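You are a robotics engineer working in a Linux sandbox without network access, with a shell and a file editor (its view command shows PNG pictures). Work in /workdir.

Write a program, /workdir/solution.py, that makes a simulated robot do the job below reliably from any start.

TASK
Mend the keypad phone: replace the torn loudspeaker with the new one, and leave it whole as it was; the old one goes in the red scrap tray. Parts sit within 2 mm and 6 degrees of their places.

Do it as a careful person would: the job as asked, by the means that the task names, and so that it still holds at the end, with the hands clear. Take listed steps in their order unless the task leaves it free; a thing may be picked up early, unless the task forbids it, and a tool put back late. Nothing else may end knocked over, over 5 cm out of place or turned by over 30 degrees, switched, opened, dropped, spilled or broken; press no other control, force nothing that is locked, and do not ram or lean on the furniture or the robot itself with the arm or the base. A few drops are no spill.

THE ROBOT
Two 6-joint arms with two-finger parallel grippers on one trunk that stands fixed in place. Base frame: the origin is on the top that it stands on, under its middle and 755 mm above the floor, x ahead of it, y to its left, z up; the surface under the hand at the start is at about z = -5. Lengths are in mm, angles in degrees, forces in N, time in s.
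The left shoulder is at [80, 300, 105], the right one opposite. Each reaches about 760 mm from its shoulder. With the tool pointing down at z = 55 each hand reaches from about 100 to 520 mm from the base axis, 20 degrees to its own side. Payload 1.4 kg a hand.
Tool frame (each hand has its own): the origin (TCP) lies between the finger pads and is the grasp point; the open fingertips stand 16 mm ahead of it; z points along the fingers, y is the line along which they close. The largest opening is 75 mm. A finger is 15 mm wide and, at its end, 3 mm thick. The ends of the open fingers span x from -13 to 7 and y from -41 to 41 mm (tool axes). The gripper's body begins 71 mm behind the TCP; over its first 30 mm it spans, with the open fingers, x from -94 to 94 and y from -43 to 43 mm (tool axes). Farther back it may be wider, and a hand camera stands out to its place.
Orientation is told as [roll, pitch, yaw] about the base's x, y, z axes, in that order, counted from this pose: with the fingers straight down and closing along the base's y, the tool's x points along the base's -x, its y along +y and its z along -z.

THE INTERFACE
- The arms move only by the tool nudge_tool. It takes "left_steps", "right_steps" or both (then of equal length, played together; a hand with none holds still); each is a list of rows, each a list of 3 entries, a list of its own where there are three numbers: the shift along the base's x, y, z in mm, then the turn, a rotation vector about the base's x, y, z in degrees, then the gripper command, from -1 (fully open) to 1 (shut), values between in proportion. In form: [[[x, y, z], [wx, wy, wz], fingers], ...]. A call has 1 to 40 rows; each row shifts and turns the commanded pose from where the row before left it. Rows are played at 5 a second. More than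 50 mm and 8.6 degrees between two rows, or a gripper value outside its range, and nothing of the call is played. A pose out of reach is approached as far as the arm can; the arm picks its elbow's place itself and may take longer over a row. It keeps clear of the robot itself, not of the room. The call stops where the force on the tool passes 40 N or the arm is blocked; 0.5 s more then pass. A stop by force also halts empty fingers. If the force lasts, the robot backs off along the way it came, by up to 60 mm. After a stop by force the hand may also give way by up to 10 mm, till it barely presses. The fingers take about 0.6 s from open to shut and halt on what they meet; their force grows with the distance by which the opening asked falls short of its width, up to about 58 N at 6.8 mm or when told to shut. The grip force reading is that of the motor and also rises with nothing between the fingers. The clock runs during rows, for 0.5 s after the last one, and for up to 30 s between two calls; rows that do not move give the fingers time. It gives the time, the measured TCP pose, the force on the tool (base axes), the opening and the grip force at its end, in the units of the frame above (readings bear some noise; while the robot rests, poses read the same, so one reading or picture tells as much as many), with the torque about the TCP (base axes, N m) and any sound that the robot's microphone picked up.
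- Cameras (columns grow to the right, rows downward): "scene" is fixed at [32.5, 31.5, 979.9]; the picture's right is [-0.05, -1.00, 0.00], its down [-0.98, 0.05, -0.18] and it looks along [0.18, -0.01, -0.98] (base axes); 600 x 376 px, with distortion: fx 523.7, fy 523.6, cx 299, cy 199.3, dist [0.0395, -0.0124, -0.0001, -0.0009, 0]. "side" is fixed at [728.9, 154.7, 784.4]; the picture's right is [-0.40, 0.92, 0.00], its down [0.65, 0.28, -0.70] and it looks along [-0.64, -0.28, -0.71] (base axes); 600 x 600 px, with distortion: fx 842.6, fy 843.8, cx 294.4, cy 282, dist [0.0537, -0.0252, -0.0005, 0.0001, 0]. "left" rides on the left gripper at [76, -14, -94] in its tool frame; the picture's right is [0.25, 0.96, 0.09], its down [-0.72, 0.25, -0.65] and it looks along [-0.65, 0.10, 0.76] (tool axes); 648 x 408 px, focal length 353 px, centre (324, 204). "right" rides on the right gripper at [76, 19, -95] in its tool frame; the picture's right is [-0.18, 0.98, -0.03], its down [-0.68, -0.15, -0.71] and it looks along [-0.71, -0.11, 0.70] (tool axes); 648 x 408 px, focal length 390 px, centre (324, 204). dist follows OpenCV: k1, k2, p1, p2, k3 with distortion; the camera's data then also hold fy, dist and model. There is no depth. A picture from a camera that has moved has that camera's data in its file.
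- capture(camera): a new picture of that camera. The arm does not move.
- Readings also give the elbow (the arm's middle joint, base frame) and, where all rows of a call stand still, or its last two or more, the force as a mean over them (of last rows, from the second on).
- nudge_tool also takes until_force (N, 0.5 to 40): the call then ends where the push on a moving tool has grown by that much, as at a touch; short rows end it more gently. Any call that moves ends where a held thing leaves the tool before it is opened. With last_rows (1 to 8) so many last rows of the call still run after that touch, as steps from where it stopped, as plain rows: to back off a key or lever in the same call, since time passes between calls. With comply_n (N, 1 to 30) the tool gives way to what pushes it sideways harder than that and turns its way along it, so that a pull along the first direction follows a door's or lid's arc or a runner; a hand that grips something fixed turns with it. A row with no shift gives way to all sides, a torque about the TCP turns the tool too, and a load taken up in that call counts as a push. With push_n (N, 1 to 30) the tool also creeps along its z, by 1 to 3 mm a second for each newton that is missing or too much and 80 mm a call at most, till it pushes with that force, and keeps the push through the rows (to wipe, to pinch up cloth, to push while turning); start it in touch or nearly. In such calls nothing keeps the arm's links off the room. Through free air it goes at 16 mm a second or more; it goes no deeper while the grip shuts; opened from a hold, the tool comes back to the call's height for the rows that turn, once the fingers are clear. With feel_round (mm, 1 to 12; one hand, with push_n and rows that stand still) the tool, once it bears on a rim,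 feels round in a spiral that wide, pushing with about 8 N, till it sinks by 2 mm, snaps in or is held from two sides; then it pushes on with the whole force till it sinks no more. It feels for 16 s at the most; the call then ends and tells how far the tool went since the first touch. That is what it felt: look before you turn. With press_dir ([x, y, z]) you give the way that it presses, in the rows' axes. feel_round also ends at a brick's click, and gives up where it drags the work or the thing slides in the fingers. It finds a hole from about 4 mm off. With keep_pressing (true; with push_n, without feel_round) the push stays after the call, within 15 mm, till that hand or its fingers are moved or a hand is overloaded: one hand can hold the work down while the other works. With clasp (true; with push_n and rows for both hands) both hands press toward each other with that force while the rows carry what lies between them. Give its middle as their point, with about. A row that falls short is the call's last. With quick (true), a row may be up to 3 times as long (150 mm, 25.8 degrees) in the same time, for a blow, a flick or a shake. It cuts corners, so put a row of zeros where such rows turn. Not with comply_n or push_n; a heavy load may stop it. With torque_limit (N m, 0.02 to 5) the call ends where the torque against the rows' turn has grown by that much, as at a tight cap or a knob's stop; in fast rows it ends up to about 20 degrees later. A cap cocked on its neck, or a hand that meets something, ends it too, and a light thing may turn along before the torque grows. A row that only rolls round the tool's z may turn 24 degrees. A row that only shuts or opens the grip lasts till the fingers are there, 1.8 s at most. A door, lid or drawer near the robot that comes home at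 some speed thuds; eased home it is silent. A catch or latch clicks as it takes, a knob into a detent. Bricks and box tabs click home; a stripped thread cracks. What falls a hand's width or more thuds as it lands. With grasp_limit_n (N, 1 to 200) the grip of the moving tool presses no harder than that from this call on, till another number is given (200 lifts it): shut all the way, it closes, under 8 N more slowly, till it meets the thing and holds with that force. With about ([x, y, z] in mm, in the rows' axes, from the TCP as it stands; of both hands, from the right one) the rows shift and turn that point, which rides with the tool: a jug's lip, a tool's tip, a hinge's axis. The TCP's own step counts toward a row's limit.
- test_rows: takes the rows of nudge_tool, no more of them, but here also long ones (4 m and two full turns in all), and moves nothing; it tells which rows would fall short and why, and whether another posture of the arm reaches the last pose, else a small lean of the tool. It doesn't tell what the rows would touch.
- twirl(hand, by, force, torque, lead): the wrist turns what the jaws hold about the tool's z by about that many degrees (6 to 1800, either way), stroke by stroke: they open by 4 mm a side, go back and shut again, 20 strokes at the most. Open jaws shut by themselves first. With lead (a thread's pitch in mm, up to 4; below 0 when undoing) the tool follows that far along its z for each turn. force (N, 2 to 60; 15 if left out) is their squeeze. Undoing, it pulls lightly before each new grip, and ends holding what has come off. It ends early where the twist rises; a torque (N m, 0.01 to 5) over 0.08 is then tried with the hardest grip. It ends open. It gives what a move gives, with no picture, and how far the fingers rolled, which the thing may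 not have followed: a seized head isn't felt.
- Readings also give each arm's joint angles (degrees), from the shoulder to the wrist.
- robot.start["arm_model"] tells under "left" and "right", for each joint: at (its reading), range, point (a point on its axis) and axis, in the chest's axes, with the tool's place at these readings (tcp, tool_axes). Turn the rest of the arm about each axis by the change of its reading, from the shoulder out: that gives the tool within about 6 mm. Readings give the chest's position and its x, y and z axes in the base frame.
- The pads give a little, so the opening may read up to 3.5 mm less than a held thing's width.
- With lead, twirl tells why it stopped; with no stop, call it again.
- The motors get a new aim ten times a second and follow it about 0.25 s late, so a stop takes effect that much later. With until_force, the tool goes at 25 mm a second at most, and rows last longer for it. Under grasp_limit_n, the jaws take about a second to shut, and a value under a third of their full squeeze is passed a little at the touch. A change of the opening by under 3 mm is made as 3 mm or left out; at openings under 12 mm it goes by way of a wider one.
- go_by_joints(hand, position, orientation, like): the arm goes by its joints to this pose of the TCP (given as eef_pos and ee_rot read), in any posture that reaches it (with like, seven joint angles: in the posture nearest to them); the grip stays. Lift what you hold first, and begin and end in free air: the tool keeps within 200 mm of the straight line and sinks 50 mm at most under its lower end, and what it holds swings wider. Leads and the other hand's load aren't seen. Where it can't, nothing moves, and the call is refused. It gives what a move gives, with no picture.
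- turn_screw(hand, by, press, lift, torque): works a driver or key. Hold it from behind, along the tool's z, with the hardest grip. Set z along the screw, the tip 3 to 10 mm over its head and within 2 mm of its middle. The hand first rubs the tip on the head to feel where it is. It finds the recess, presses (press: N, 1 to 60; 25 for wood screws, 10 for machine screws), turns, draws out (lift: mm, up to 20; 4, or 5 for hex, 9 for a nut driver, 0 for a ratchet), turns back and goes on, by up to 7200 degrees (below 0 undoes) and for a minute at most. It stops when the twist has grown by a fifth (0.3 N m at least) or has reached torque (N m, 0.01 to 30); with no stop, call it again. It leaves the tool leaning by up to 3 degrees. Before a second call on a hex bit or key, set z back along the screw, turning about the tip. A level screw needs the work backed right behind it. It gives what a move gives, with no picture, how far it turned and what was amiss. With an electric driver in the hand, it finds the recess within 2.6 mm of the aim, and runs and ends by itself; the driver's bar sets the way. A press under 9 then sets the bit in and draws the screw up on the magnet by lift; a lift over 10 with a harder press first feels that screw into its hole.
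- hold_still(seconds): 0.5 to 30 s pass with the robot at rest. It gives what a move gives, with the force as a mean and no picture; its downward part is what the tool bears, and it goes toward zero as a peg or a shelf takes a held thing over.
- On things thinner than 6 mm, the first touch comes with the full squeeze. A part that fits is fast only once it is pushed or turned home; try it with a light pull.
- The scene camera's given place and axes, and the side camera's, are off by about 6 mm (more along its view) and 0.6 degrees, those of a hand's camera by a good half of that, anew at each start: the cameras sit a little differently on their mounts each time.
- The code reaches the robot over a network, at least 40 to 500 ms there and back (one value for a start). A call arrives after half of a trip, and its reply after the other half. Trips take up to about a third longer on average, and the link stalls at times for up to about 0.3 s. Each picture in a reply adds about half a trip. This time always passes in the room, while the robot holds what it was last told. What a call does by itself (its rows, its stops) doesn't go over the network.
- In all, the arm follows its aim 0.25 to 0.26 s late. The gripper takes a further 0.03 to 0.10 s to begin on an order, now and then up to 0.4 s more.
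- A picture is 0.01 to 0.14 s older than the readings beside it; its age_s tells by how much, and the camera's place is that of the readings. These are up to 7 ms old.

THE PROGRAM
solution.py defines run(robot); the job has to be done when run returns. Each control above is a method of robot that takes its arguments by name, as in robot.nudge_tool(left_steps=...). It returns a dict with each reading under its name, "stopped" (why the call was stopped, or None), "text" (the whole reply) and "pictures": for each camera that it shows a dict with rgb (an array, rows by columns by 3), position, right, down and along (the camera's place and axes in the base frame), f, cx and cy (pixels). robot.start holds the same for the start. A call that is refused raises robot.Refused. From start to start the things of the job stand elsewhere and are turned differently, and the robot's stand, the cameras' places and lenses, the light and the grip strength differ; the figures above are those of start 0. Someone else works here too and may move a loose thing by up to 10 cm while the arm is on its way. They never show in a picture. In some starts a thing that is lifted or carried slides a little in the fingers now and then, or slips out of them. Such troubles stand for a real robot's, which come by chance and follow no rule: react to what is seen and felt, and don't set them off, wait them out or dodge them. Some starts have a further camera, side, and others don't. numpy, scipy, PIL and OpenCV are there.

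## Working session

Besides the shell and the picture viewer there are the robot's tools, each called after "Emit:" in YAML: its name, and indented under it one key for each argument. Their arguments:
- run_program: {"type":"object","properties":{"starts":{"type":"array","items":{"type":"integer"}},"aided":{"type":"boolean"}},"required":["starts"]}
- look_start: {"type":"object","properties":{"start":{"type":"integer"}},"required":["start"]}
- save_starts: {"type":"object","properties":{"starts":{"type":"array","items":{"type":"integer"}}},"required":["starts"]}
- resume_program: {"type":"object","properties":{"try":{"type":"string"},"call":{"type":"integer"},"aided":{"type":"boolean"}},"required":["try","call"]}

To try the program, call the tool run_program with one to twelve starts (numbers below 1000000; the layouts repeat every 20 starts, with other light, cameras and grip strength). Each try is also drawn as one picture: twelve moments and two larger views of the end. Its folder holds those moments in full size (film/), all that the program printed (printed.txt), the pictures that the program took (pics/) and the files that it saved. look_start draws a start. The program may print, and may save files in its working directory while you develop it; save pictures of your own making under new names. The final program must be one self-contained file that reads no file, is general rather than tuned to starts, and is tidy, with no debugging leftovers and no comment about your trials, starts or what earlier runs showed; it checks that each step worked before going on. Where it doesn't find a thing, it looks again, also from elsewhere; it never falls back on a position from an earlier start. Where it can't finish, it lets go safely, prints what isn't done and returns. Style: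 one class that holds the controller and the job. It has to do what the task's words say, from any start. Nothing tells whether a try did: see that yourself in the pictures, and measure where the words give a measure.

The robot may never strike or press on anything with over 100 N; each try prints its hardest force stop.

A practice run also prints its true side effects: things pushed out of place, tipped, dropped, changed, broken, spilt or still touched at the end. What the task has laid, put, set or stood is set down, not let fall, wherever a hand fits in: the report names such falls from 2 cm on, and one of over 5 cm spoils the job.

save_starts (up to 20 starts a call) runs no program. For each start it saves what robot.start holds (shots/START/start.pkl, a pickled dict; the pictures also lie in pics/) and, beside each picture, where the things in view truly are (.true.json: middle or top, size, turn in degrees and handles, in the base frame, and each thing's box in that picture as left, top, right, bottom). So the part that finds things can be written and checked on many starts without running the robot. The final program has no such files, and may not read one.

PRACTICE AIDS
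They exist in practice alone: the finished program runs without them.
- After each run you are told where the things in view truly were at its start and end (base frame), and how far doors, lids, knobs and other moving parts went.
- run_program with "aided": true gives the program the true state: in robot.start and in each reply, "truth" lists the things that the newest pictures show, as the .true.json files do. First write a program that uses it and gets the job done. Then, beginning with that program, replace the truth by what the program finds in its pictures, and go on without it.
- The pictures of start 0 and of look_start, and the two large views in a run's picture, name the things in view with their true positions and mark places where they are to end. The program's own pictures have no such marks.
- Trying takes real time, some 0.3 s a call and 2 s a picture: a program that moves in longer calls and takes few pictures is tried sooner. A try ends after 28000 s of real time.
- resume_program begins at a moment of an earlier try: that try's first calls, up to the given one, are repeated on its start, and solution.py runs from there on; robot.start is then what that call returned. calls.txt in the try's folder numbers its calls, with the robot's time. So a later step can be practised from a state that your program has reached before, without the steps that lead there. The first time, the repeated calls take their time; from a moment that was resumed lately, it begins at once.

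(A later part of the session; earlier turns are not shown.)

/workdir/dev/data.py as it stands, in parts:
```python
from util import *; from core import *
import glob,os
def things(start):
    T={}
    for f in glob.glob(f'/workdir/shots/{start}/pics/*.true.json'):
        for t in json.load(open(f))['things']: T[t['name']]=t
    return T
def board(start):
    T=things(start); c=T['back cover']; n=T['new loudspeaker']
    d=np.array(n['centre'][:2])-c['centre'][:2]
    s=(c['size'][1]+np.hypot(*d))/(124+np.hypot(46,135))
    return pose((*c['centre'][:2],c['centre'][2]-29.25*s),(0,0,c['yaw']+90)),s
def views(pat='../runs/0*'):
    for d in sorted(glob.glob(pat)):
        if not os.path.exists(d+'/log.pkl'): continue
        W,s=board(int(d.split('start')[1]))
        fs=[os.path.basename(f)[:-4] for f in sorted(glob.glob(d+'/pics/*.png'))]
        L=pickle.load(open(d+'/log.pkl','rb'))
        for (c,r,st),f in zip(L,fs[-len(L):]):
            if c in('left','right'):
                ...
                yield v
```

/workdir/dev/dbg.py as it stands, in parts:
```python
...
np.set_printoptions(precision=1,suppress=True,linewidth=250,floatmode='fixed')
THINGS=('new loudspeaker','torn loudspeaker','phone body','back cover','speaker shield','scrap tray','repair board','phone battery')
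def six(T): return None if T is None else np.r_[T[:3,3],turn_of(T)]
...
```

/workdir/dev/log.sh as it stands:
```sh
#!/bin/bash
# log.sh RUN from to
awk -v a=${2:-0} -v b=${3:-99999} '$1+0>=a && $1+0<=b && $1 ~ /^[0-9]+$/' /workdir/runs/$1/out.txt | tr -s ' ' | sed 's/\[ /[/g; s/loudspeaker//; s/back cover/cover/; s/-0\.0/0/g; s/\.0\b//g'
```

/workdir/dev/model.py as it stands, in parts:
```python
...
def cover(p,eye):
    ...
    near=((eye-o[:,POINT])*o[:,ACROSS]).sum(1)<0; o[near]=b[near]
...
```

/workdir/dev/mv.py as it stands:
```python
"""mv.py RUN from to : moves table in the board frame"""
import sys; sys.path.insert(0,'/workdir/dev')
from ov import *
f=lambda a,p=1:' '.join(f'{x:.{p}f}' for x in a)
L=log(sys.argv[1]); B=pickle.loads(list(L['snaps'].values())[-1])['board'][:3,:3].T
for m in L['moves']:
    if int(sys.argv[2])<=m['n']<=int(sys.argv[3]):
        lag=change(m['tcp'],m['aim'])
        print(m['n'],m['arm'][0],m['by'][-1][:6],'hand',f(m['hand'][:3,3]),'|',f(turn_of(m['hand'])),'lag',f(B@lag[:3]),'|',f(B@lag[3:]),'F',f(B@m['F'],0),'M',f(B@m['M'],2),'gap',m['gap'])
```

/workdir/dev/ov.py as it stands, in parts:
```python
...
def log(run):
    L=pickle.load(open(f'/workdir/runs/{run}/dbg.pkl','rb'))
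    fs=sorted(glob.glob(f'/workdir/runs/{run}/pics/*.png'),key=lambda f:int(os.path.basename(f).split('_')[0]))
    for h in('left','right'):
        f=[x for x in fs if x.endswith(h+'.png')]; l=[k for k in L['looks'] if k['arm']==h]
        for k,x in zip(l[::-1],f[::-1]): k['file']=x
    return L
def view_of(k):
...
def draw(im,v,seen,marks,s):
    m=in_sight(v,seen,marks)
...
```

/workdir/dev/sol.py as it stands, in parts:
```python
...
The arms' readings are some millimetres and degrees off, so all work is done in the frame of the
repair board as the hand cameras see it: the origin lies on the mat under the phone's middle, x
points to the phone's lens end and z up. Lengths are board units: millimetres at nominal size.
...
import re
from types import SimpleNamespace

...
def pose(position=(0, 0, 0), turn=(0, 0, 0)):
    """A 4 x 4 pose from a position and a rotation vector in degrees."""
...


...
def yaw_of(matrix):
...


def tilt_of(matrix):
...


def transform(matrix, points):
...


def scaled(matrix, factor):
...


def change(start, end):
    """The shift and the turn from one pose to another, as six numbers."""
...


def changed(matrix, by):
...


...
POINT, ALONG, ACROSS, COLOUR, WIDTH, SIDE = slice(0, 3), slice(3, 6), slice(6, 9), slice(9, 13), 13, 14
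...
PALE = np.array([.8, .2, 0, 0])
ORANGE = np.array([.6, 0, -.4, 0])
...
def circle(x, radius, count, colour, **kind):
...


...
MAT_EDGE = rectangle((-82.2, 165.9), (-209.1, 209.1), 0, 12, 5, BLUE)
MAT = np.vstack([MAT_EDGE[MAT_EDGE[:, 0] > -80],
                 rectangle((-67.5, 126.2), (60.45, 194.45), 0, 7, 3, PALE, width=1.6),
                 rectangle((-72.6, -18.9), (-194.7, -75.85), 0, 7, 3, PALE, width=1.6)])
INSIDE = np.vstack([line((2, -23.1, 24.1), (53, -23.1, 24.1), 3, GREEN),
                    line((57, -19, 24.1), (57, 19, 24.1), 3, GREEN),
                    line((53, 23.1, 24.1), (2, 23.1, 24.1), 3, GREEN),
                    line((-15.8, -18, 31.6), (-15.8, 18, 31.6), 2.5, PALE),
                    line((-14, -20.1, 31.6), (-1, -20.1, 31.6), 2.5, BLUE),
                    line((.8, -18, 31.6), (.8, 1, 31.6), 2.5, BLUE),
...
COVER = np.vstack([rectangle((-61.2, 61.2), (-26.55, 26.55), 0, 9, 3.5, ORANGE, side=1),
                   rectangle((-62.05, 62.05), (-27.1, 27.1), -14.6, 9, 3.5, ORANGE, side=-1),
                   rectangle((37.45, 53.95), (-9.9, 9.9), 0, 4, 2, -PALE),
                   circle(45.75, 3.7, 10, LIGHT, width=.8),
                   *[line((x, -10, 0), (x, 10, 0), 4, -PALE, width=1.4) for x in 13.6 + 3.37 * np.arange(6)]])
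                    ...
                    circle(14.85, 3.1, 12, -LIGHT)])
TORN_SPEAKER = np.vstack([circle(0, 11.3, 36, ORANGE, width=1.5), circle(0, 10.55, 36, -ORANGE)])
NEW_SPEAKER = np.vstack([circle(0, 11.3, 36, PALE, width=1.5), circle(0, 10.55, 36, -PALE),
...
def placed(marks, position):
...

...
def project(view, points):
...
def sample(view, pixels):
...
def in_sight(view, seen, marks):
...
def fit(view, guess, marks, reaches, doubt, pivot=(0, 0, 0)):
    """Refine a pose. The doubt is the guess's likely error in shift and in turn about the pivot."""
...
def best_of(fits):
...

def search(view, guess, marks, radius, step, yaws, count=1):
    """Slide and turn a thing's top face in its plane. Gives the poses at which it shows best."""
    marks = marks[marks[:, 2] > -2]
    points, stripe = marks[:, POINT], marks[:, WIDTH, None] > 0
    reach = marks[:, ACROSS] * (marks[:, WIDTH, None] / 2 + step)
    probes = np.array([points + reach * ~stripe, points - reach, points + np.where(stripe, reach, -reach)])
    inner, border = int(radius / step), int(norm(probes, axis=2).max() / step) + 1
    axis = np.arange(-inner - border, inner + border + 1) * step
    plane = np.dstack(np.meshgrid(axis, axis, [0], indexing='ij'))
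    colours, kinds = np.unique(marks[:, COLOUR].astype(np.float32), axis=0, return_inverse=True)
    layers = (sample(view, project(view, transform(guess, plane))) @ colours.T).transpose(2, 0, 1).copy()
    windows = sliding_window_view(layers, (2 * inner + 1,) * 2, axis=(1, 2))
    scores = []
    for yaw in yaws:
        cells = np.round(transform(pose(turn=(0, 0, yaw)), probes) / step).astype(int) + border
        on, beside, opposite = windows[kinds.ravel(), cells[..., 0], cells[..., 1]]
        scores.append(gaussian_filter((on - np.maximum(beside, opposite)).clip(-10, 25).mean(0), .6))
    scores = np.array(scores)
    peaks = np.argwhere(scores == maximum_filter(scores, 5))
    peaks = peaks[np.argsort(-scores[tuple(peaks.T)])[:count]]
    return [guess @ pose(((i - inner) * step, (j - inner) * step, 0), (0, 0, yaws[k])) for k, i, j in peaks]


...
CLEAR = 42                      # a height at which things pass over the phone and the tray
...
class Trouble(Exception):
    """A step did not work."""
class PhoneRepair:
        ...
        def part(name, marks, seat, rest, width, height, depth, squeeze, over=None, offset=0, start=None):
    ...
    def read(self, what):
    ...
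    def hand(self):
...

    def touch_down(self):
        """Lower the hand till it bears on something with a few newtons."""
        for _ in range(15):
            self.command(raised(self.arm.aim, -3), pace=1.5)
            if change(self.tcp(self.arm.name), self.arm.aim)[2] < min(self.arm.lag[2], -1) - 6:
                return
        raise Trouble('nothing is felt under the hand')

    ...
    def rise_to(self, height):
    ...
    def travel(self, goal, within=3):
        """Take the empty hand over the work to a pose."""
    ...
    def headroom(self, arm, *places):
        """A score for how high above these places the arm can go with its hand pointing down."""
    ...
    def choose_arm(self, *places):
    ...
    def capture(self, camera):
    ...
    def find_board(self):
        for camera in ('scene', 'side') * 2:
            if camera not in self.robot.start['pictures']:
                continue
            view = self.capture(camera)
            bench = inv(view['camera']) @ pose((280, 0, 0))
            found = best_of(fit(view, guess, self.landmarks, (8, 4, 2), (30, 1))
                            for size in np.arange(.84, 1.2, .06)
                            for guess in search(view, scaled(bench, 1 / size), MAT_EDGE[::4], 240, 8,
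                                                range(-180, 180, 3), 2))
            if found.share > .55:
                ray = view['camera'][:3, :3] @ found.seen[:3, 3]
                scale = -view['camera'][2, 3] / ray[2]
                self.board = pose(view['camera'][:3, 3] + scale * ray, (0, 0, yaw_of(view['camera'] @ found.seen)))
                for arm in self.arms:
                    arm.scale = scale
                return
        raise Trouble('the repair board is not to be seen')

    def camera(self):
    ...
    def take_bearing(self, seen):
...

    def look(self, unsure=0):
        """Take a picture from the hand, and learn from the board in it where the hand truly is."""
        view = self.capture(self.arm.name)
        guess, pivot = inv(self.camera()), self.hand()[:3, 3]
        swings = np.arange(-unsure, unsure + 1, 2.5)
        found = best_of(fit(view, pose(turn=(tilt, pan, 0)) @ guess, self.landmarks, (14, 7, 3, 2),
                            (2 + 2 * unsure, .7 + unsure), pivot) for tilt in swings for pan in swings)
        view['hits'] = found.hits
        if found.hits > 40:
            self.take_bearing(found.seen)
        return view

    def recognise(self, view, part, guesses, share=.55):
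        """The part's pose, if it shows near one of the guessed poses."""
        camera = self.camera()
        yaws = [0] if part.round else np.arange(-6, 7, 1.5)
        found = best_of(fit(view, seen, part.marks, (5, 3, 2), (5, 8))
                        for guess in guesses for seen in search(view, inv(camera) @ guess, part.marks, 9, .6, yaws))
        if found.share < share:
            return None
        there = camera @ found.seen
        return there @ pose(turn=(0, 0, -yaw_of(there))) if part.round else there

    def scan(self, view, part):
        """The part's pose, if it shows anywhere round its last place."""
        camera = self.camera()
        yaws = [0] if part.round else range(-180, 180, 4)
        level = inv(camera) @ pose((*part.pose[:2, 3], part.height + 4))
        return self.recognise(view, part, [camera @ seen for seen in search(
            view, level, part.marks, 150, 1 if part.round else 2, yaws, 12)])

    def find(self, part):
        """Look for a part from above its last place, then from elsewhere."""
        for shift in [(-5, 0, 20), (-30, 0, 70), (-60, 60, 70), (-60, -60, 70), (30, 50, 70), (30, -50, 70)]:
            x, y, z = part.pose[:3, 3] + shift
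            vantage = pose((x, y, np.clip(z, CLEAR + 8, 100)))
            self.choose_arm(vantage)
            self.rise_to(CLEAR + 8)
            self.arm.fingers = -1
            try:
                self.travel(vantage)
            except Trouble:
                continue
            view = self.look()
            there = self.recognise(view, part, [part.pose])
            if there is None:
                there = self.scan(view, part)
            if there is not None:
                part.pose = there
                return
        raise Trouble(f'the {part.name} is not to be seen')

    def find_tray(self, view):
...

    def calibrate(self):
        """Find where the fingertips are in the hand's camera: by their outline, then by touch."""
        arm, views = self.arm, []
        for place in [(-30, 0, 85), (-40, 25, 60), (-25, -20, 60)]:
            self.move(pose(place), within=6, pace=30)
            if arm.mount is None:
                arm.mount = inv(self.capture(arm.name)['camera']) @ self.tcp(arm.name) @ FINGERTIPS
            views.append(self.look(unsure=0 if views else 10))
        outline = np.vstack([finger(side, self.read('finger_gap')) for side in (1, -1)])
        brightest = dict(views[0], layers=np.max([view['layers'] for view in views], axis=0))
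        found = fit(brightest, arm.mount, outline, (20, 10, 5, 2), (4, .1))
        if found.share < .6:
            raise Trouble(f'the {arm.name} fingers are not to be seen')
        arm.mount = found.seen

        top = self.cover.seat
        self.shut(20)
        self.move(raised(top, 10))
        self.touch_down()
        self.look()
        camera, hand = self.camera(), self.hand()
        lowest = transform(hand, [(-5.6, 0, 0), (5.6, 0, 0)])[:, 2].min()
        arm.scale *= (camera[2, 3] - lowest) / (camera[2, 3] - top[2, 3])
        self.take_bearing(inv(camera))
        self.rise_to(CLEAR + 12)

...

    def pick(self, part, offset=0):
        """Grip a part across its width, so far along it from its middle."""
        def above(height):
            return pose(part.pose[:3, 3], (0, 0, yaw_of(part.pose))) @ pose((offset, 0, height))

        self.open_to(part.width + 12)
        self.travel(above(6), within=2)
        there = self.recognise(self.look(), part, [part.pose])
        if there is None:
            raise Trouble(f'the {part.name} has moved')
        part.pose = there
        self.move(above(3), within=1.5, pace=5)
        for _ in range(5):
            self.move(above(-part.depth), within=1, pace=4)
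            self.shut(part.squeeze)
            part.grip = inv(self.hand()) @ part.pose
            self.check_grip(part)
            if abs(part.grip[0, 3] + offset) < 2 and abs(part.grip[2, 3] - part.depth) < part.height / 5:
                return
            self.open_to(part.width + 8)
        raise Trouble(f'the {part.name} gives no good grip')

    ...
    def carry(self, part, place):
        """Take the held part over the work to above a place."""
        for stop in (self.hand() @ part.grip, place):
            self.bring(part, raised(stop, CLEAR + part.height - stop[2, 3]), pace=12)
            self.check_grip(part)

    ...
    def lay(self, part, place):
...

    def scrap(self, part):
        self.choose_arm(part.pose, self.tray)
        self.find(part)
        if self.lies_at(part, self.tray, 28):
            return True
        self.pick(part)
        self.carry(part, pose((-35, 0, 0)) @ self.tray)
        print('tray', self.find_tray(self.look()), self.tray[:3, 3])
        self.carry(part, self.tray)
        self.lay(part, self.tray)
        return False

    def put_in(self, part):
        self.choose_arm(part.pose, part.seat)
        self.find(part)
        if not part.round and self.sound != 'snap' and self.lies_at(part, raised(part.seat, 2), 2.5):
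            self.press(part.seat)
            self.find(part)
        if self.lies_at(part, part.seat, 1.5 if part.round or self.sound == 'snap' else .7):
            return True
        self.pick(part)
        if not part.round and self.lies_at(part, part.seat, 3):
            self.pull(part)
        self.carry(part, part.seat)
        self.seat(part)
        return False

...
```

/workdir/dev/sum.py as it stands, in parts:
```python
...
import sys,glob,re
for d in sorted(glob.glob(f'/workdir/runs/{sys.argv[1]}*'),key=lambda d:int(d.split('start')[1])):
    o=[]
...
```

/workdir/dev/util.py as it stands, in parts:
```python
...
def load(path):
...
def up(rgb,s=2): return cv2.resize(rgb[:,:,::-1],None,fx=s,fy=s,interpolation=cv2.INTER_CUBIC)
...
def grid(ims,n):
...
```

View /workdir/view/a.png

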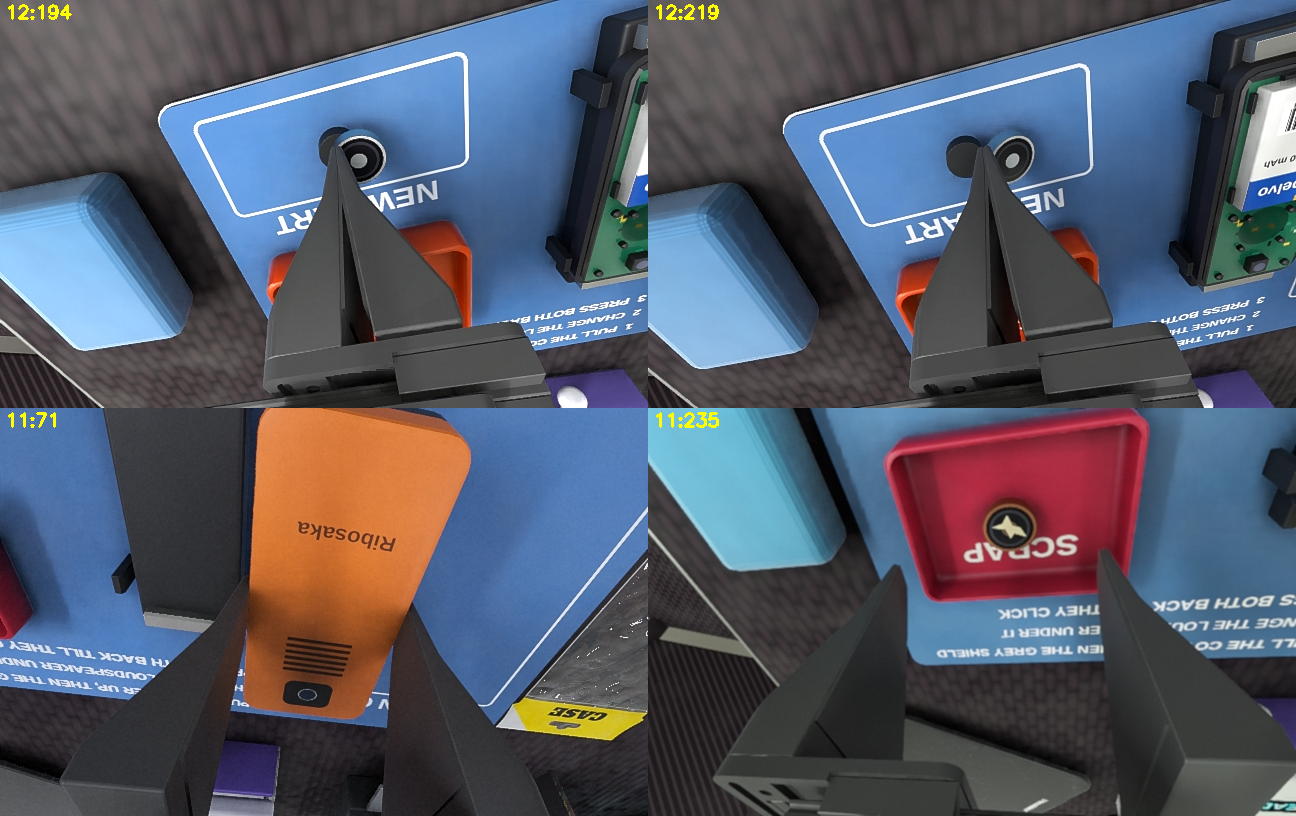

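```bash
cd /workdir && dev/log.sh 018_start12 0 180 | grep -E "look r|scale" | cut -c1-110; python3 dev/mv.py 018_start11 60 65; python3 dev/ov.py 018_start 12:131,12:171 1 2
```

```text
 1 scale 0.953 [286.9 4.8 0 0 0 10.1]
 4 look r hits 104 hand [-28 -21.7 87.9 -3.4 -7.7 2.7] dbias [0.9 -21.1 2.5 -3.7 -7.5 2.8] gap 75
 6 look r hits 152 hand [-38.6 24.9 60.3 -1.7 -0.7 2] dbias [-0.3 1.8 -1.2 -1.5 -0.4 2] gap 75
 8 look r hits 95 hand [-22.8 -18.6 56.2 0.7 1.2 -0.2] dbias [2.4 1.7 -1.4 1.3 0.8 -0.1] gap 75
 16 look r hits 108 hand [4.1 -4.4 41.8 1.5 0 -1.4] dbias [2.3 -3.9 2.2 0.4 0.1 -1.5] gap 0
 17 scale 0.9151 bias [9.1 -22.7 -4.6 -3.4 -7 3.3] cam [-86.2 11.7 114.7]
 37 scale 0.9526 bias [15.8 11 -1.3 3 1.6 3.9] cam [-79.2 -12.6 109.1]
 132 look r hits 83 hand [21.3 -0.1 49.6 0.5 0.6 0.8] dbias [4.7 0.4 -0.8 0.5 0.2 0.8] gap 75
 137 look r hits 112 hand [22.3 -0.5 41.2 -0.6 0.7 -0.2] dbias [0.6 -0.7 1 -0.2 0.7 -0.1] gap 32
 147 look r hits 101 hand [23.7 -0.8 29.1 -0.1 0.7 -0.1] dbias [2.6 0.3 -0.1 0.1 0.3 -0.1] gap 21.8
 150 look r hits 111 hand [21.9 0 44 -0.1 0 0] dbias [-2.5 0.7 -0.9 -0.1 -0.6 0.1] gap 21.8
 153 look r hits 27 hand [20.3 -136.9 43.5 0 9 0.1] dbias [0 0 0 0 0 0] gap 21.8
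 154 look r hits 25 hand [20.3 -136.9 43.5 0 9 0.1] dbias [0 0 0 0 0 0] gap 21.8
 156 look r hits 14 hand [21 -137.2 42.7 0.1 8.8 0] dbias [0 0 0 0 0 0] gap 21.8
 158 look r hits 23 hand [75.3 -156.5 40.3 5.1 8.2 0.9] dbias [0 0 0 0 0 0] gap 21.8
 169 look r hits 15 hand [67.1 -159.3 51.1 0.2 -0.1 0] dbias [0 0 0 0 0 0] gap 74.8
 171 look r hits 56 hand [-55.1 -137.7 51.3 -0.5 -0.3 -1.2] dbias [-3.4 -0.7 1.2 -0.2 -0.4 -1.1] gap 74.8
 175 look r hits 62 hand [-44.7 -147.2 26.4 -0.5 0 2.5] dbias [1.8 -0.7 0.3 -0.4 0.1 2.4] gap 32.8
61 l pull hand -1.5 -0.1 29.5 | 0.1 -0.1 -0.1 lag 0.8 -2.3 2.3 | -0.6 0.2 0.0 F -1 2 -2 M -0.06 -0.00 0.03 gap 58.0
62 l pull hand -1.9 -0.5 29.7 | 0.1 0.0 -0.2 lag 0.7 -3.1 6.0 | -1.1 0.1 0.1 F -2 3 -4 M -0.11 -0.01 -0.01 gap 58.0
63 l pull hand -1.1 -0.1 29.9 | -0.0 0.0 -0.1 lag -0.5 -4.7 9.7 | -1.6 0.2 0.0 F -1 -0 -3 M -0.08 -0.05 0.05 gap 58.0
64 l pull hand -1.0 0.3 29.9 | 0.2 0.2 -0.1 lag -1.2 -6.2 13.6 | -2.4 0.0 0.0 F -3 4 -7 M -0.56 -0.18 0.11 gap 58.0
65 l pull hand -1.7 -4.0 38.5 | -1.2 0.3 -0.0 lag -1.0 -3.2 8.3 | -1.5 0.0 -0.1 F -0 -0 -3 M 0.01 -0.04 -0.07 gap 58.0
```

View /workdir/view/a.png

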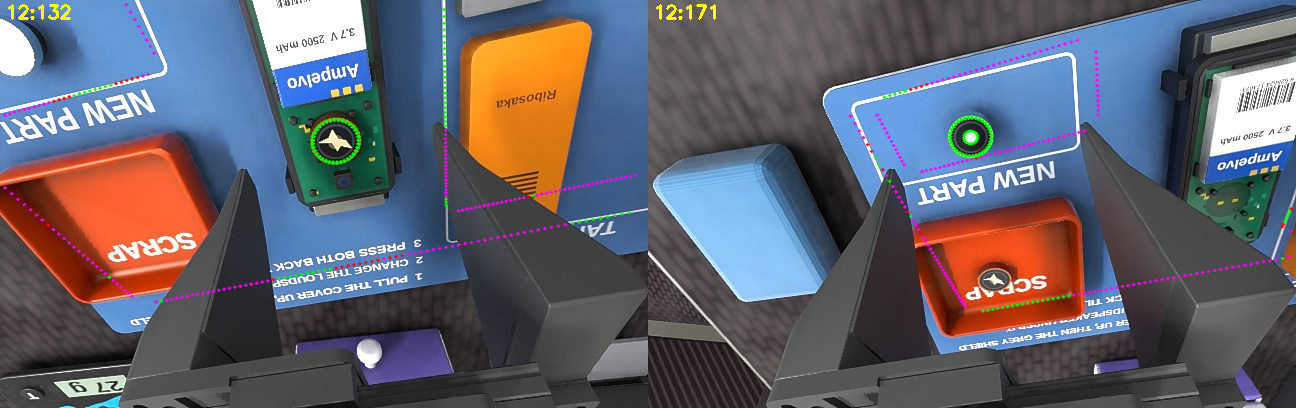

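```bash
cd /workdir/dev && nproc && cat > t11.py <<'E'
from ov import *
from multiprocessing import Pool
np.set_printoptions(precision=1,suppress=True,linewidth=200)
SETS={len(m):m for m in [MAT,np.vstack([MAT,INSIDE]),np.vstack([MAT,placed(COVER,(0,0,36.8))])]}
def one(run):
    o=[]
    for k in log(run)['looks']:
        v=view_of(k); M=SETS[k['nmarks']]; f=fit(v,k['seen'],MAT,(2,),(.01,.01)); n=len(in_sight(v,k['seen'],MAT))
        o.append((k['n'],k['hits'],k['hits']/len(in_sight(v,k['seen'],M)),f.hits,f.hits/n))
    L=log(run)['looks']; first=[next(k for k in L if k['arm']==a) for a in('left','right')]
    return np.array(o),[(k['hits'],k['bias']) for k in first]
if __name__=='__main__':
    runs=[os.path.basename(d) for d in sorted(glob.glob('/workdir/runs/018*'))]
    for r,(o,f) in zip(runs,Pool(4).map(one,runs)):
        print(r[9:],'minhits',o[:,1].min(),'share',(100*np.percentile(o[:,2],[0,10,50])).round(),'mat',o[:,3].min(),(100*np.percentile(o[:,4],[0,10,50])).round(),*f[0],*f[1])
        if r.endswith('12'): print((o[:,2]*100).round().astype(int).tolist())
E
OMP_NUM_THREADS=1 python3 t11.py
```

```text
2
1 minhits 85.0 share [48. 59. 66.] mat 68.0 [48. 58. 68.] 338 [ 17.7   4.8 -13.8   3.3   0.3  -5.2] 335 [ 9.8 -9.7 -4.8 -1.5 -0.6  1.2]
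10 minhits 53.0 share [44. 54. 59.] mat 53.0 [44. 54. 61.] 384 [14.  21.2 -3.2  3.1  2.3  0.7] 281 [ 6.6  7.5  2.4 -0.9  0.2 -1.4]
11 minhits 52.0 share [49. 53. 64.] mat 52.0 [45. 54. 64.] 426 [-12.   12.1  -7.6  -0.3  -0.1  -1.7] 235 [-13.7  12.1  -0.9   0.8   2.6  -5.2]
12 minhits 14.0 share [ 8. 22. 32.] mat 3.0 [ 4. 17. 32.] 345 [19.4 10.1 -2.9  3.   1.5  4.2] 104 [  0.9 -21.1   2.5  -3.7  -7.5   2.8]
[24, 32, 22, 28, 84, 78, 76, 69, 69, 60, 54, 63, 50, 50, 50, 48, 77, 72, 59, 60, 66, 58, 58, 59, 57, 69, 27, 37, 34, 37, 16, 15, 8, 29, 20, 21, 26, 25, 25, 34, 27, 30, 27, 30, 33, 26, 27, 29, 23, 27, 32, 21, 29, 24, 29, 25, 25, 32, 33, 27, 24, 32, 71, 62, 68, 71]
13 minhits 59.0 share [41. 46. 62.] mat 58.0 [41. 46. 64.] 289 [ 2.8  4.9 -3.1  1.9 -1.8 -1.2] 328 [-10.1  12.2  -0.2  -0.   -2.6  -2.2]
14 minhits 52.0 share [56. 63. 67.] mat 52.0 [49. 59. 66.] 428 [-3.9 14.9 -1.   1.2  0.3 -0.3] 358 [-7.6 17.7 -3.2  0.7 -2.   1.6]
15 minhits 58.0 share [54. 60. 67.] mat 58.0 [54. 60. 67.] 434 [ 2.6 -1.   0.1 -0.2 -3.   2.4] 297 [ 3.6  7.4 -1.6 -1.5 -1.1 -2.5]
3 minhits 63.0 share [46. 47. 66.] mat 56.0 [46. 47. 65.] 312 [14.5  5.   0.1  1.2  2.1  1.8] 318 [ 14.6 -11.2  -0.3  -1.    1.6  -1.4]
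5 minhits 96.0 share [51. 66. 74.] mat 71.0 [51. 68. 74.] 450 [1.6 2.4 1.3 1.3 0.5 2.5] 437 [-4.7 -0.  -2.2 -0.7  0.3 -0.7]
6 minhits 50.0 share [47. 55. 66.] mat 50.0 [47. 56. 65.] 415 [ 13.1  17.9 -12.9   4.3  -1.5   3.7] 310 [ 3.5  6.5 -9.5 -0.3  2.  -1.2]
7 minhits 63.0 share [56. 60. 71.] mat 60.0 [55. 59. 68.] 418 [ 1.8 -8.9  2.5  0.2 -1.8 -5.8] 287 [ 9.2 -9.2 -3.7 -1.4 -1.7  4.1]
9 minhits 58.0 share [52. 58. 65.] mat 58.0 [52. 59. 64.] 448 [  3.2 -18.4  -1.2  -0.3  -2.    0.6] 344 [  5.6 -24.6   3.9  -3.3   0.1   1.6]
```

```bash
cd /workdir/dev && cat > t12.py <<'E'
from ov import *
from multiprocessing import Pool
import itertools,time
np.set_printoptions(precision=1,suppress=True,linewidth=200)
M=np.vstack([MAT,placed(COVER,(0,0,36.8))])
def A(v,g,pv):
    sw=np.arange(-10,11,2.5)
    return best_of(fit(v,pose(turn=(a,b,0))@g,M,(14,7,3,2),(22,10.7),pv) for a in sw for b in sw)
def B(v,g,pv):
    c=[s for a in(-6,0,6) for b in(-6,0,6) for s in search(v,g@pose(turn=(a,b,0)),MAT[::3],60,3,range(-10,11,2),2)]
    return best_of(fit(v,s,M,(14,7,3,2),(20,10),pv) for s in c)
def C(v,g,pv):
    top=pose((0,0,36.8))
    c=[fit(v,s,COVER,(14,7,3),(10,8)).seen@inv(top) for a in(-5,5) for b in(-5,5) for s in search(v,g@top@pose(turn=(a,b,0)),COVER,60,2,range(-12,13,3),2)]
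    return best_of(fit(v,s,M,(14,7,3,2),(20,10),pv) for s in c)
def D(v,g,pv):
    sw=(-8,0,8)
    return best_of(fit(v,pose(turn=t)@g,M,(40,28,14,7,3,2),(22,10.7),pv) for t in itertools.product(sw,sw,(-4,4)))
def one(run):
    rng=np.random.default_rng(1); o=[]
    for a in('left','right'):
        for k in [k for k in log(run)['looks'] if k['arm']==a][:2]:
            v=view_of(k); pv=k['hand'][:3,3]; true=best_of(f(v,k['guess'],pv) for f in(B,C,D))
            if true.hits>k['hits']+30: print(run,k['n'],k['hits'],true.hits,change(inv(k['guess']),inv(true.seen)))
            for i in range(2):
                g=inv(changed(inv(true.seen),rng.normal(size=6)*[12,12,8,4,4,4])); r=[]
                for f in(A,B,C,D):
                    t=time.time(); r+=[f(v,g,pv).hits>.93*true.hits,time.time()-t]
                o.append(r+[true.share])
    return o
if __name__=='__main__':
    runs=[os.path.basename(d) for d in sorted(glob.glob('/workdir/runs/018*'))]
    o=np.vstack(Pool(2).map(one,runs)); print(len(o),o.mean(0)*100,o[:,-1].min()*100)
E
OMP_NUM_THREADS=1 python3 t12.py
```

```text
96 [ 99.  190.6  93.8  50.2 100.   30.  100.   87.7  78.8] 68.3698296836983
```

```bash
cd /workdir/dev && python3 - <<'E'
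from t12 import *
k=look('018_start12',4); v=view_of(k)
for f in(A,B,C,D):
    r=f(v,k['guess'],k['hand'][:3,3]); print(r.hits,change(inv(k['guess']),inv(r.seen)))
# local basin for ordinary looks
from t11 import SETS
rng=np.random.default_rng(0); o=[]
for run in['018_start1','018_start10','018_start13']:
  for k in log(run)['looks'][8::2]:
    v=view_of(k); pv=k['hand'][:3,3]; Mk=SETS[k['nmarks']]; cam=inv(k['hand'])@inv(k['seen'])
    for sd in(1,2):
        g=inv(changed(k['hand'],rng.normal(size=6)*[2,2,2,.6,.6,.6]*sd)@cam)
        a=fit(v,g,Mk,(14,7,3,2),(2,.7),pv); b=fit(v,g,Mk,(28,14,7,3,2),(4,1.5),pv)
        c=best_of(fit(v,pose(turn=t)@g,Mk,(28,14,7,3,2),(4,1.5),pv) for t in itertools.product((-2,2),(-2,2),(0,)))
        o.append([sd]+[x.hits>.9*k['hits'] for x in(a,b,best_of([a,b]),best_of([a,c]))]+[a.hits/len(in_sight(v,a.seen,Mk))])
o=np.array(o); print([o[o[:,0]==s].mean(0)*100 for s in(1,2)],np.sort(o[o[:,1]==0,-1]*100))
E
```

```text
103 [-14.3 -18.6 -10.7  -3.7  -7.5   2.9]
319 [ 16.4 -25.3   3.7  -2.7   3.1   6.8]
319 [ 16.4 -25.3   3.7  -2.7   3.1   6.8]
319 [ 16.4 -25.3   3.7  -2.7   3.1   6.8]
[array([100. , 100. , 100. , 100. , 100. ,  63.2]), array([200. ,  75.2,  96.5,  96.5, 100. ,  56.3])] [ 9.5 18.6 21.9 22.1 23.9 24.  25.4 27.8 28.3 28.8 32.1 33.3 34.  37.  37.2 42.4 42.6 44.8 45.3 45.6 47.  47.3 47.7 48.3 49.  50.9 55.  67. ]
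```

```bash
cd /workdir/dev && python3 - <<'E'
t=open('tail.py').read()
a=t.index("    def look(self"); b=t.index("    def recognise")
t=t[:a]+'''    def look(self, unsure=2):
        """Take a picture from the hand, and learn from the board in it where the hand truly is."""
        view = self.capture(self.arm.name)
        found = locate(view, inv(self.camera()), self.landmarks, self.hand()[:3, 3], unsure)
        view['hits'] = found.hits
        if found.hits > 40:
            self.take_bearing(found.seen)
        return view

'''+t[b:]
t=t.replace("views.append(self.look(unsure=0 if views else 10))","views.append(self.look(unsure=8))\n        if views[-1]['hits'] < 170:\n            raise Trouble(f'the {arm.name} hand does not see the repair board')")
open('tail.py','w').write(t)
h=open('head.py').read()
h=h.replace("def search(",'''def locate(view, guess, marks, pivot, unsure):
    """Fit near a guess, unless the marks fit far better when it is off by up to so many degrees."""
    near = fit(view, guess, marks, (14, 7, 3, 2), (unsure, unsure / 3), pivot)
    if near.hits > .7 * len(in_sight(view, near.seen, marks)):
        return near
    far = best_of(fit(view, pose(turn=turn) @ guess, marks, (40, 28, 14, 7, 3, 2), (2.5 * unsure, unsure), pivot)
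                  for turn in product(np.linspace(-unsure, unsure, 2 + unsure // 5), repeat=3))
    return far if far.hits > 1.1 * near.hits + 20 else near


def search(''').replace("from types import","from itertools import product\nfrom types import")
open('head.py','w').write(h)
E
cat head.py tail.py > sol.py; cat > ev.py <<'E'
"""ev.py PREFIX: slides in the fingers and moves of things that were not held"""
from ov import *
f=lambda a:','.join(f'{x:.0f}' for x in a)
for d in sorted(glob.glob(f'/workdir/runs/{sys.argv[1]}*'),key=lambda d:int(d.split('start')[1])):
    L=pickle.load(open(d+'/dbg.pkl','rb')); o=[]; last=None; T={}
    opens=[m['n'] for m in L['moves'] if m['by'][-1] in('open_to','shut')]; shuts=[m['n'] for m in L['moves'] if m['by'][-1]=='shut']; pn=0
    for k in L['looks']:
        g=max([n for n in opens if n<k['n']] or [0]); ok=[p for p in k['parts'] if p['ok']]
        if g in shuts and ok:
            G=inv(k['seen']@k['hand'])@ok[-1]['seen']
            if last and last[0]==g and last[2]==ok[-1]['name']:
                c=change(last[1],G); by=[m for m in L['moves'] if m['n']<k['n']][-1]['by']
                if (norm(c[:3])>1.5 or norm(c[3:5])>4) and 'touch_down' not in by: o.append(f"{k['n']}slide:{last[2][0]}:{by[-3][:3]}({f(c)})")
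            if norm(G[:2,3])<25: last=(g,G,ok[-1]['name'])
        for n,t in k.get('truth',{}).items():
            if n in T and norm(np.subtract(t['centre'],T[n][0]))>3 and (n in('scrap tray','repair board') or not any(T[n][1]-25<s<k['n'] for s in shuts)): o.append(f"{k['n']}moved:{n[:5]}({f(np.subtract(t['centre'],T[n][0]))})") if g not in shuts else 0
            T[n]=(t['centre'],k['n'])
    print(d.split('start')[1],*o[:12])
E
python3 ev.py 018; cat > t13.py <<'E'
from ov import *
from t11 import SETS
from multiprocessing import Pool
def one(run):
    o=[]
    for k in log(run)['looks']:
        if k['nmarks']==max(SETS): continue
        r=locate(view_of(k),k['guess'],SETS[k['nmarks']],k['hand'][:3,3],2); c=change(inv(k['seen']),inv(r.seen))
        if norm(c)>1: o.append((k['n'],k['hits'],r.hits,c.round(1).tolist()))
    return run,o,[k['hits'] for k in log(run)['looks'][:8]]
if __name__=='__main__':
    for r in Pool(2).map(one,[os.path.basename(d) for d in sorted(glob.glob('/workdir/runs/018*')) if not d.endswith('12')]): print(*r)
E
OMP_NUM_THREADS=1 python3 t13.py
```

```text
1 158slide:t:car(-1,0,2,0,-4,-0)
3 174slide:t:car(-0,0,1,0,-4,0)
5 156slide:t:car(-1,0,2,1,-3,0)
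6 145slide:t:car(-1,-0,2,-2,-3,-0)
7 155slide:t:car(-1,0,2,1,-4,0)
9 165slide:t:car(-1,0,2,2,-4,-0) 171slide:t:car(-0,-0,-0,-2,4,0)
10
11 217slide:t:car(-0,0,1,-1,-4,0) 222slide:t:car(-1,0,1,2,1,0) 235moved:scrap(0,5,0)
12 153slide:t:car(-0,-0,1,-2,-7,-1)
13 139slide:t:car(-0,0,1,-1,-4,-0)
14 73slide:b:car(-0,-0,-3,0,-1,-0) 171slide:t:car(-1,0,2,0,-5,0)
15 156slide:t:car(-1,0,2,1,-4,0) 159slide:t:car(-1,0,1,1,2,0) 161slide:t:car(2,-1,-3,-2,2,-0)
018_start1 [] [335, 380, 293, 232, 338, 366, 344, 241]
018_start10 [] [281, 314, 265, 218, 384, 385, 337, 275]
018_start11 [] [235, 347, 318, 226, 426, 384, 346, 280]
018_start13 [] [328, 292, 289, 220, 289, 306, 241, 190]
018_start14 [] [358, 326, 304, 206, 428, 385, 364, 286]
018_start15 [] [297, 319, 289, 220, 434, 391, 374, 269]
018_start3 [] [318, 356, 299, 240, 312, 328, 300, 196]
018_start5 [] [437, 431, 368, 288, 450, 400, 384, 306]
018_start6 [(65, 124, 123, [0.5, 2.0, -1.5, -0.1, -0.2, -0.2])] [310, 293, 275, 208, 415, 400, 358, 294]
018_start7 [] [287, 360, 308, 226, 418, 393, 374, 314]
018_start9 [] [344, 334, 317, 238, 448, 397, 398, 307]
```

```bash
cd /workdir/dev && cat > t14.py <<'E'
from ov import *
ring=circle(0,11.3,36,PALE)[:,:3]
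for d in sorted(glob.glob('/workdir/runs/01[58]*')):
    run=os.path.basename(d); o={'t':[],'n':[]}
    for k in log(run)['looks']:
        for p in k['parts']:
            if p['ok'] and p['name'][0] in o:
                v=view_of(k); r,g,b=np.median(sample(v,project(v,transform(p['seen'],ring))[None])[0],0)[:3]; o[p['name'][0]].append((r/b,p['share']))
    if o['n']: print(run[9:],*[f"{k} {np.min(v,0).round(2)} {np.max(v,0)[0]:.2f}" for k,v in o.items()],end=' | ')
E
python3 t14.py
```

```text
0 t [2.74 0.61] 5.36 n [0.92 0.82] 1.06 | 17 t [2.06 0.68] 3.43 n [0.85 0.84] 1.00 | 2 t [2.06 0.65] 2.74 n [0.89 0.83] 1.02 | 4 t [1.63 0.76] 2.40 n [0.87 0.92] 0.98 | 1 t [1.66 0.65] 2.77 n [0.8  0.86] 0.97 | 10 t [2.09 0.61] 3.83 n [0.88 0.87] 0.96 | 11 t [1.69 0.74] 2.36 n [0.87 0.85] 1.01 | 12 t [1.73 0.65] 4.28 n [0.95 0.63] 0.99 | 13 t [1.89 0.69] 2.66 n [1.03 0.86] 1.07 | 14 t [1.55 0.58] 3.05 n [0.87 0.89] 0.96 | 15 t [1.71 0.72] 2.23 n [0.81 0.84] 0.94 | 3 t [2.64 0.69] 3.42 n [0.99 0.92] 1.09 | 5 t [2.3  0.71] 3.57 n [0.99 0.82] 1.10 | 6 t [2.06 0.75] 3.28 n [1.02 0.86] 1.07 | 7 t [1.81 0.65] 3.96 n [1.   0.85] 1.06 | 9 t [2.09 0.74] 2.89 n [0.98 0.91] 1.05 | 
```

```bash
cd /workdir/dev && python3 - <<'E'
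h=open('head.py').read()
h=h.replace("TORN_SPEAKER = np.vstack([circle(0, 11.3, 36, ORANGE, width=1.5), circle(0, 10.55, 36, -ORANGE)])","TORN_SPEAKER = np.vstack([circle(0, 11.3, 24, ORANGE, width=1.5), circle(0, 10.55, 48, -PALE)])")
a=h.index("def search(")
h=h[:a]+'''def search(view, guesses, marks, radius, step, yaws, count=1):
    """Slide and turn a thing's top face in its plane from each guess. Gives the poses that show it best."""
    marks = marks[marks[:, 2] > -2]
    points, stripe = marks[:, POINT], marks[:, WIDTH, None] > 0
    reach = marks[:, ACROSS] * (marks[:, WIDTH, None] / 2 + step)
    probes = np.array([points + reach * ~stripe, points - reach, points + np.where(stripe, reach, -reach)])
    inner, border = int(radius / step), int(norm(probes, axis=2).max() / step) + 1
    turned = [np.round(transform(pose(turn=(0, 0, yaw)), probes) / step).astype(int) + border for yaw in yaws]
    axis = np.arange(-inner - border, inner + border + 1) * step
    plane = np.dstack(np.meshgrid(axis, axis, [0], indexing='ij'))
    colours, kinds = np.unique(marks[:, COLOUR].astype(np.float32), axis=0, return_inverse=True)
    found = []
    for guess in guesses:
        layers = (sample(view, project(view, transform(guess, plane))) @ colours.T).transpose(2, 0, 1).copy()
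        windows = sliding_window_view(layers, (2 * inner + 1,) * 2, axis=(1, 2))
        shades = (windows[kinds.ravel(), cells[..., 0], cells[..., 1]] for cells in turned)
        scores = np.array([gaussian_filter((on - np.maximum(beside, opposite)).clip(-10, 25).mean(0), .6)
                           for on, beside, opposite in shades])
        peaks = np.argwhere(scores == maximum_filter(scores, 5))
        for k, i, j in peaks[np.argsort(-scores[tuple(peaks.T)])[:count]]:
            found.append((scores[k, i, j], guess @ pose(((i - inner) * step, (j - inner) * step, 0), (0, 0, yaws[k]))))
    return [seen for _, seen in sorted(found, key=lambda entry: -entry[0])[:count]]


def rim_is_brown(view, seen):
    """The torn loudspeaker has a brown rim, the new one a white rim."""
    rim = transform(seen, circle(0, 11.3, 36, PALE)[None, :, POINT])
    red, _, blue, _ = np.median(sample(view, project(view, rim))[0], axis=0)
    return red > 1.3 * blue
'''
open('head.py','w').write(h)
t=open('tail.py').read()
a=t.index("            found = best_of(fit(view, guess, self.landmarks, (8, 4, 2)"); b=t.index("            if found.share > .55")
t=t[:a]+'''            guesses = search(view, [scaled(bench, 1 / size) for size in np.arange(.84, 1.2, .06)],
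                             MAT_EDGE[::4], 240, 8, range(-180, 180, 3), 14)
            found = best_of(fit(view, guess, self.landmarks, (8, 4, 2), (30, 1)) for guess in guesses)
'''+t[b:]
a=t.index("    def recognise"); b=t.index("    def calibrate")
t=t[:a]+'''    def recognise(self, view, part, guesses, share=.55):
        """The part's pose, if that share of its marks shows near one of the guessed poses."""
        camera = self.camera()
        yaws = [0] if part.round else np.arange(-6, 7, 1.5)
        fits = [fit(view, seen, part.marks, (5, 3, 2), (5, 8))
                for guess in guesses for seen in search(view, [inv(camera) @ guess], part.marks, 9, .6, yaws)]
        fits = [found for found in fits if not part.round or rim_is_brown(view, found.seen) == (part is self.torn)]
        if not fits or best_of(fits).share < share:
            return None
        there = camera @ best_of(fits).seen
        return there @ pose(turn=(0, 0, yaw_of(part.pose) - yaw_of(there))) if part.round else there

    def scan(self, view, part):
        """The part's pose, if it lies flat far round its last place, or on or against something near it."""
        camera, step = self.camera(), 1 if part.round else 2
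        x, y = part.pose[:2, 3]
        heading = pose(turn=(0, 0, yaw_of(part.pose)))
        flat = [inv(camera) @ pose((x, y, part.height + z)) for z in (-2, 6)]
        propped = [inv(camera) @ pose((x + dx, y + dy, part.height + z), (roll, pitch, 0)) @ heading
                   for dx, dy, z in product((-15, 15), (-35, 0, 35), (10, 20, 30))
                   for roll, pitch in product(range(-45, 46, 15), (-25, 0, 25))]
        guesses = (search(view, flat, part.marks, 150, step, [0] if part.round else range(-180, 180, 4), 12)
                   + search(view, propped, part.marks, 22, step, [0] if part.round else range(-30, 31, 5), 30))
        return self.recognise(view, part, [camera @ seen for seen in guesses])

    def find(self, part):
        """Look for a part from above its last place, then from elsewhere. Gives the view that shows it."""
        for shift in [(-5, 0, 20), (-30, 0, 70), (-60, 60, 70), (-60, -60, 70), (30, 50, 70), (30, -50, 70)]:
            x, y, z = part.pose[:3, 3] + shift
            vantage = pose((x, y, np.clip(z, CLEAR + 8, 90)))
            if not self.headroom(self.arm, vantage):
                self.choose_arm(vantage)
            self.rise_to(CLEAR + 8)
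            self.arm.fingers = -1
            try:
                self.travel(vantage)
            except Trouble:
                continue
            view = self.look()
            there = self.recognise(view, part, [part.pose], .65)
            if there is None:
                there = self.scan(view, part)
            if there is not None:
                part.pose = there
                return view
        raise Trouble(f'the {part.name} is not to be seen')

    def find_tray(self, view):
        """Look for the red tray round its last place. Tells whether all of it shows."""
        step = 3
        axis = np.arange(-168, 169, step)
        plane = np.dstack(np.meshgrid(axis, axis, [4])) + self.tray[:3, 3]
        pixels = project(view, transform(inv(self.camera()), plane))
        red, green, blue = cv2.remap(view['layers'], pixels.astype(np.float32), None, cv2.INTER_LINEAR).T[:3]
        mask = cv2.medianBlur((red > 1.4 * np.maximum(green, blue) + 15).T.astype(np.uint8), 3)
        mask[(abs(transform(inv(self.cover.pose), plane)[..., :2]) < (80, 45)).all(2)] = 0
        densest = np.argmax(gaussian_filter(mask.astype(float), 30 / step, mode='constant'))
        mask[norm(plane - plane.reshape(-1, 3)[densest], axis=2) > 90] = 0
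        if mask.sum() * step ** 2 < 1500:
            return False
        middle, sides, _ = cv2.minAreaRect(plane[mask > 0, :2].astype(np.float32))
        view['tray'] = middle, sides
        whole = min(sides) > 70 and max(sides) > 90
        if whole:
            self.tray = pose((*middle, self.tray[2, 3]))
        return whole

'''+t[b:]
t=t.replace('''        def above(height):
            return pose(part.pose[:3, 3], (0, 0, yaw_of(part.pose))) @ pose((offset, 0, height))
''','''        def above(height):
            level = pose(part.pose[:3, 3], (0, 0, yaw_of(part.pose)))
            return (level if tilt_of(part.pose) < 10 else part.pose) @ pose((offset, 0, height))

        if part.round:
            part.pose = part.pose @ pose(turn=(0, 0, self.free_yaw(part) - yaw_of(part.pose)))''')
t=t.replace('''    def pick(self''','''    def free_yaw(self, part):
        """The hand's yaw for a round part: it closes along the phone's or the tray's side if that is near."""
        _, y, z = part.pose[:3, 3]
        beside_phone = abs(y) < 52 and z < 27
        along, across = abs(change(part.pose, self.tray)[:2])
        beside_tray = along < 50 and abs(across - 50) < 24
        return (80 if self.arm.name == 'right' else -80) if beside_phone or beside_tray else 0

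    def pick(self''')
a=t.index("    def scrap"); b=t.index("    def put_in")
t=t[:a]+'''    def scrap(self, part):
        self.choose_arm(part.pose, self.tray)
        self.find_tray(self.find(part))
        if norm(change(part.pose, self.tray)[:3]) < 30 and part.pose[2, 3] < self.tray[2, 3] + 8:
            return True
        self.choose_arm(part.pose, self.tray)
        self.pick(part)
        for shift in [(-35, 0, 0), (-85, 30, 0), (-60, -50, 0), (10, 40, 0)]:
            self.carry(part, pose(shift) @ self.tray)
            if self.find_tray(self.look()):
                self.carry(part, self.tray)
                self.lay(part, self.tray)
                return False
        raise Trouble('the scrap tray is not to be seen')

'''+t[b:]
t=t.replace("CLEAR + part.height - stop[2, 3]), pace=12)","CLEAR + part.height - stop[2, 3]), pace=8)")
open('tail.py','w').write(t)
E
cat head.py tail.py > sol.py; cat > t15.py <<'E'
from ov import *
import data
from unittest.mock import MagicMock
class Off(PhoneRepair):
    def __init__(s,st=0):
        r=MagicMock(); r.start=pickle.load(open(f'/workdir/shots/{st}/start.pkl','rb')); r.capture=lambda camera:r.start; super().__init__(r)
    def camera(s): return s.cam
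if __name__=='__main__':
  d=Off(); d.cover.pose=d.cover.rest
  for run in [os.path.basename(x) for x in sorted(glob.glob('/workdir/runs/018*')) if not x.endswith('12')]:
    W,s=data.board(int(run[9:])); o=[]; sh=[]; zs=[]
    for k in log(run)['looks']:
        d.cam=inv(k['seen'])
        for p in k['parts'][-1:]:
            if p['ok'] and p['name'][0]=='t':
                v=view_of(k); f=fit(v,search(v,[k['seen']@p['guess']],TORN_SPEAKER,9,.6,[0])[0],TORN_SPEAKER,(5,3,2),(5,8)); sh.append(f.share); z=(d.cam@f.seen)[2,3]
                if z<36: zs.append(round(z,1))
        if k['hand'][1,3]<-100 and k['hand'][0,3]>0:
            v=view_of(k); d.tray=pose((57,-135,11)); d.find_tray(v); T=k['truth']['scrap tray']; t=transform(inv(W),T['centre'])[:2]/s
            o.append('%.0f,%.0f:%.0fx%.0f'%(*(v['tray'][0]-t),*sorted(v['tray'][1])))
    print(run[9:],(np.array(T['size'][:2])/s).round(),o[0],*o[-2:],round(min(sh),2),*zs)
  o=[]
  for st in range(20):
    d=Off(st); d.find_board(); W,s=data.board(st); o.append(round(norm(change(W,d.board)[[0,1,5]])))
  print(o)
E
python3 t15.py
```

```text
1 [101.  96.] 1,-1:105x105 1,-1:99x105 2,-1:102x105 0.61 31.7 31.0 31.4 31.6 31.5 11.4
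10 [107.  92.] -0,0:96x108 1,0:93x108 2,-1:93x108 0.57 30.4 29.6 29.9 30.2 8.6
11 [96. 76.] 0,0:78x96 0,0:78x96 0,2:78x96 0.74 31.9 30.1 30.4 30.9 9.7
13 [92. 82.] -3,-0:87x90 -1,-0:84x90 -1,1:84x90 0.56 31.4 29.6 30.0 30.3 8.3
14 [103.  95.] 1,-0:99x102 1,-0:93x102 1,-0:99x102 0.56 31.3 29.7 30.1 30.7 30.5 9.9
15 [97. 82.] 2,0:87x96 0,0:84x96 0,0:84x96 0.47 31.3 31.2 31.2 31.6 31.4 10.6
3 [106.  94.] 1,0:105x108 2,0:96x108 1,0:99x108 0.5 31.0 30.5 30.7 31.0 31.2 31.3 9.9
5 [100.  81.] 2,-0:93x102 3,-0:84x102 2,-1:87x102 0.81 31.0 30.9 30.6 30.7 31.1 10.8
6 [96. 80.] 2,-0:87x96 2,-0:81x96 2,-0:81x96 0.54 32.1 31.0 31.2 31.5 10.2
7 [107.  98.] 1,-1:108x111 1,-1:102x111 1,-1:102x111 0.67 31.9 30.7 31.0 31.4 31.5 11.2
9 [101.  90.] 3,-1:102x105 5,-1:93x105 3,-1:96x105 0.79 31.4 31.5 31.7 31.7 31.7 12.1
[5, 12, 1, 9, 5, 2, 12, 11, 8, 11, 11, 18, 8, 4, 11, 8, 5, 10, 6, 22]
```

```bash
cd /workdir/dev && sed -i 's/min(sides) > 70 and max(sides) > 90/min(sides) > 62 and max(sides) > 78/' tail.py && cat > t16.py <<'E'
from ov import *
ims=[]
for st in (15,3,13,10):
    ks=[k for k in log(f'018_start{st}')['looks'] if k['parts'] and k['parts'][-1]['name'][0]=='t']
    for k in (ks[1],ks[3],ks[-3],ks[-1]):
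        v=view_of(k); im=up(v['rgb'],4); p=k['parts'][-1]
        f=fit(v,search(v,[k['seen']@p['guess']],TORN_SPEAKER,9,.6,[0])[0],TORN_SPEAKER,(5,3,2),(5,8))
        if st in(15,3): draw(im,v,f.seen,TORN_SPEAKER,4)
        c=(project(v,p['seen'][:3,3])*4).astype(int); ims.append(im[c[1]-130:c[1]+130,c[0]-160:c[0]+160])
cv2.imwrite('/workdir/view/a.png',grid(ims,4))
E
python3 t16.py
```

```text
(no output)
```

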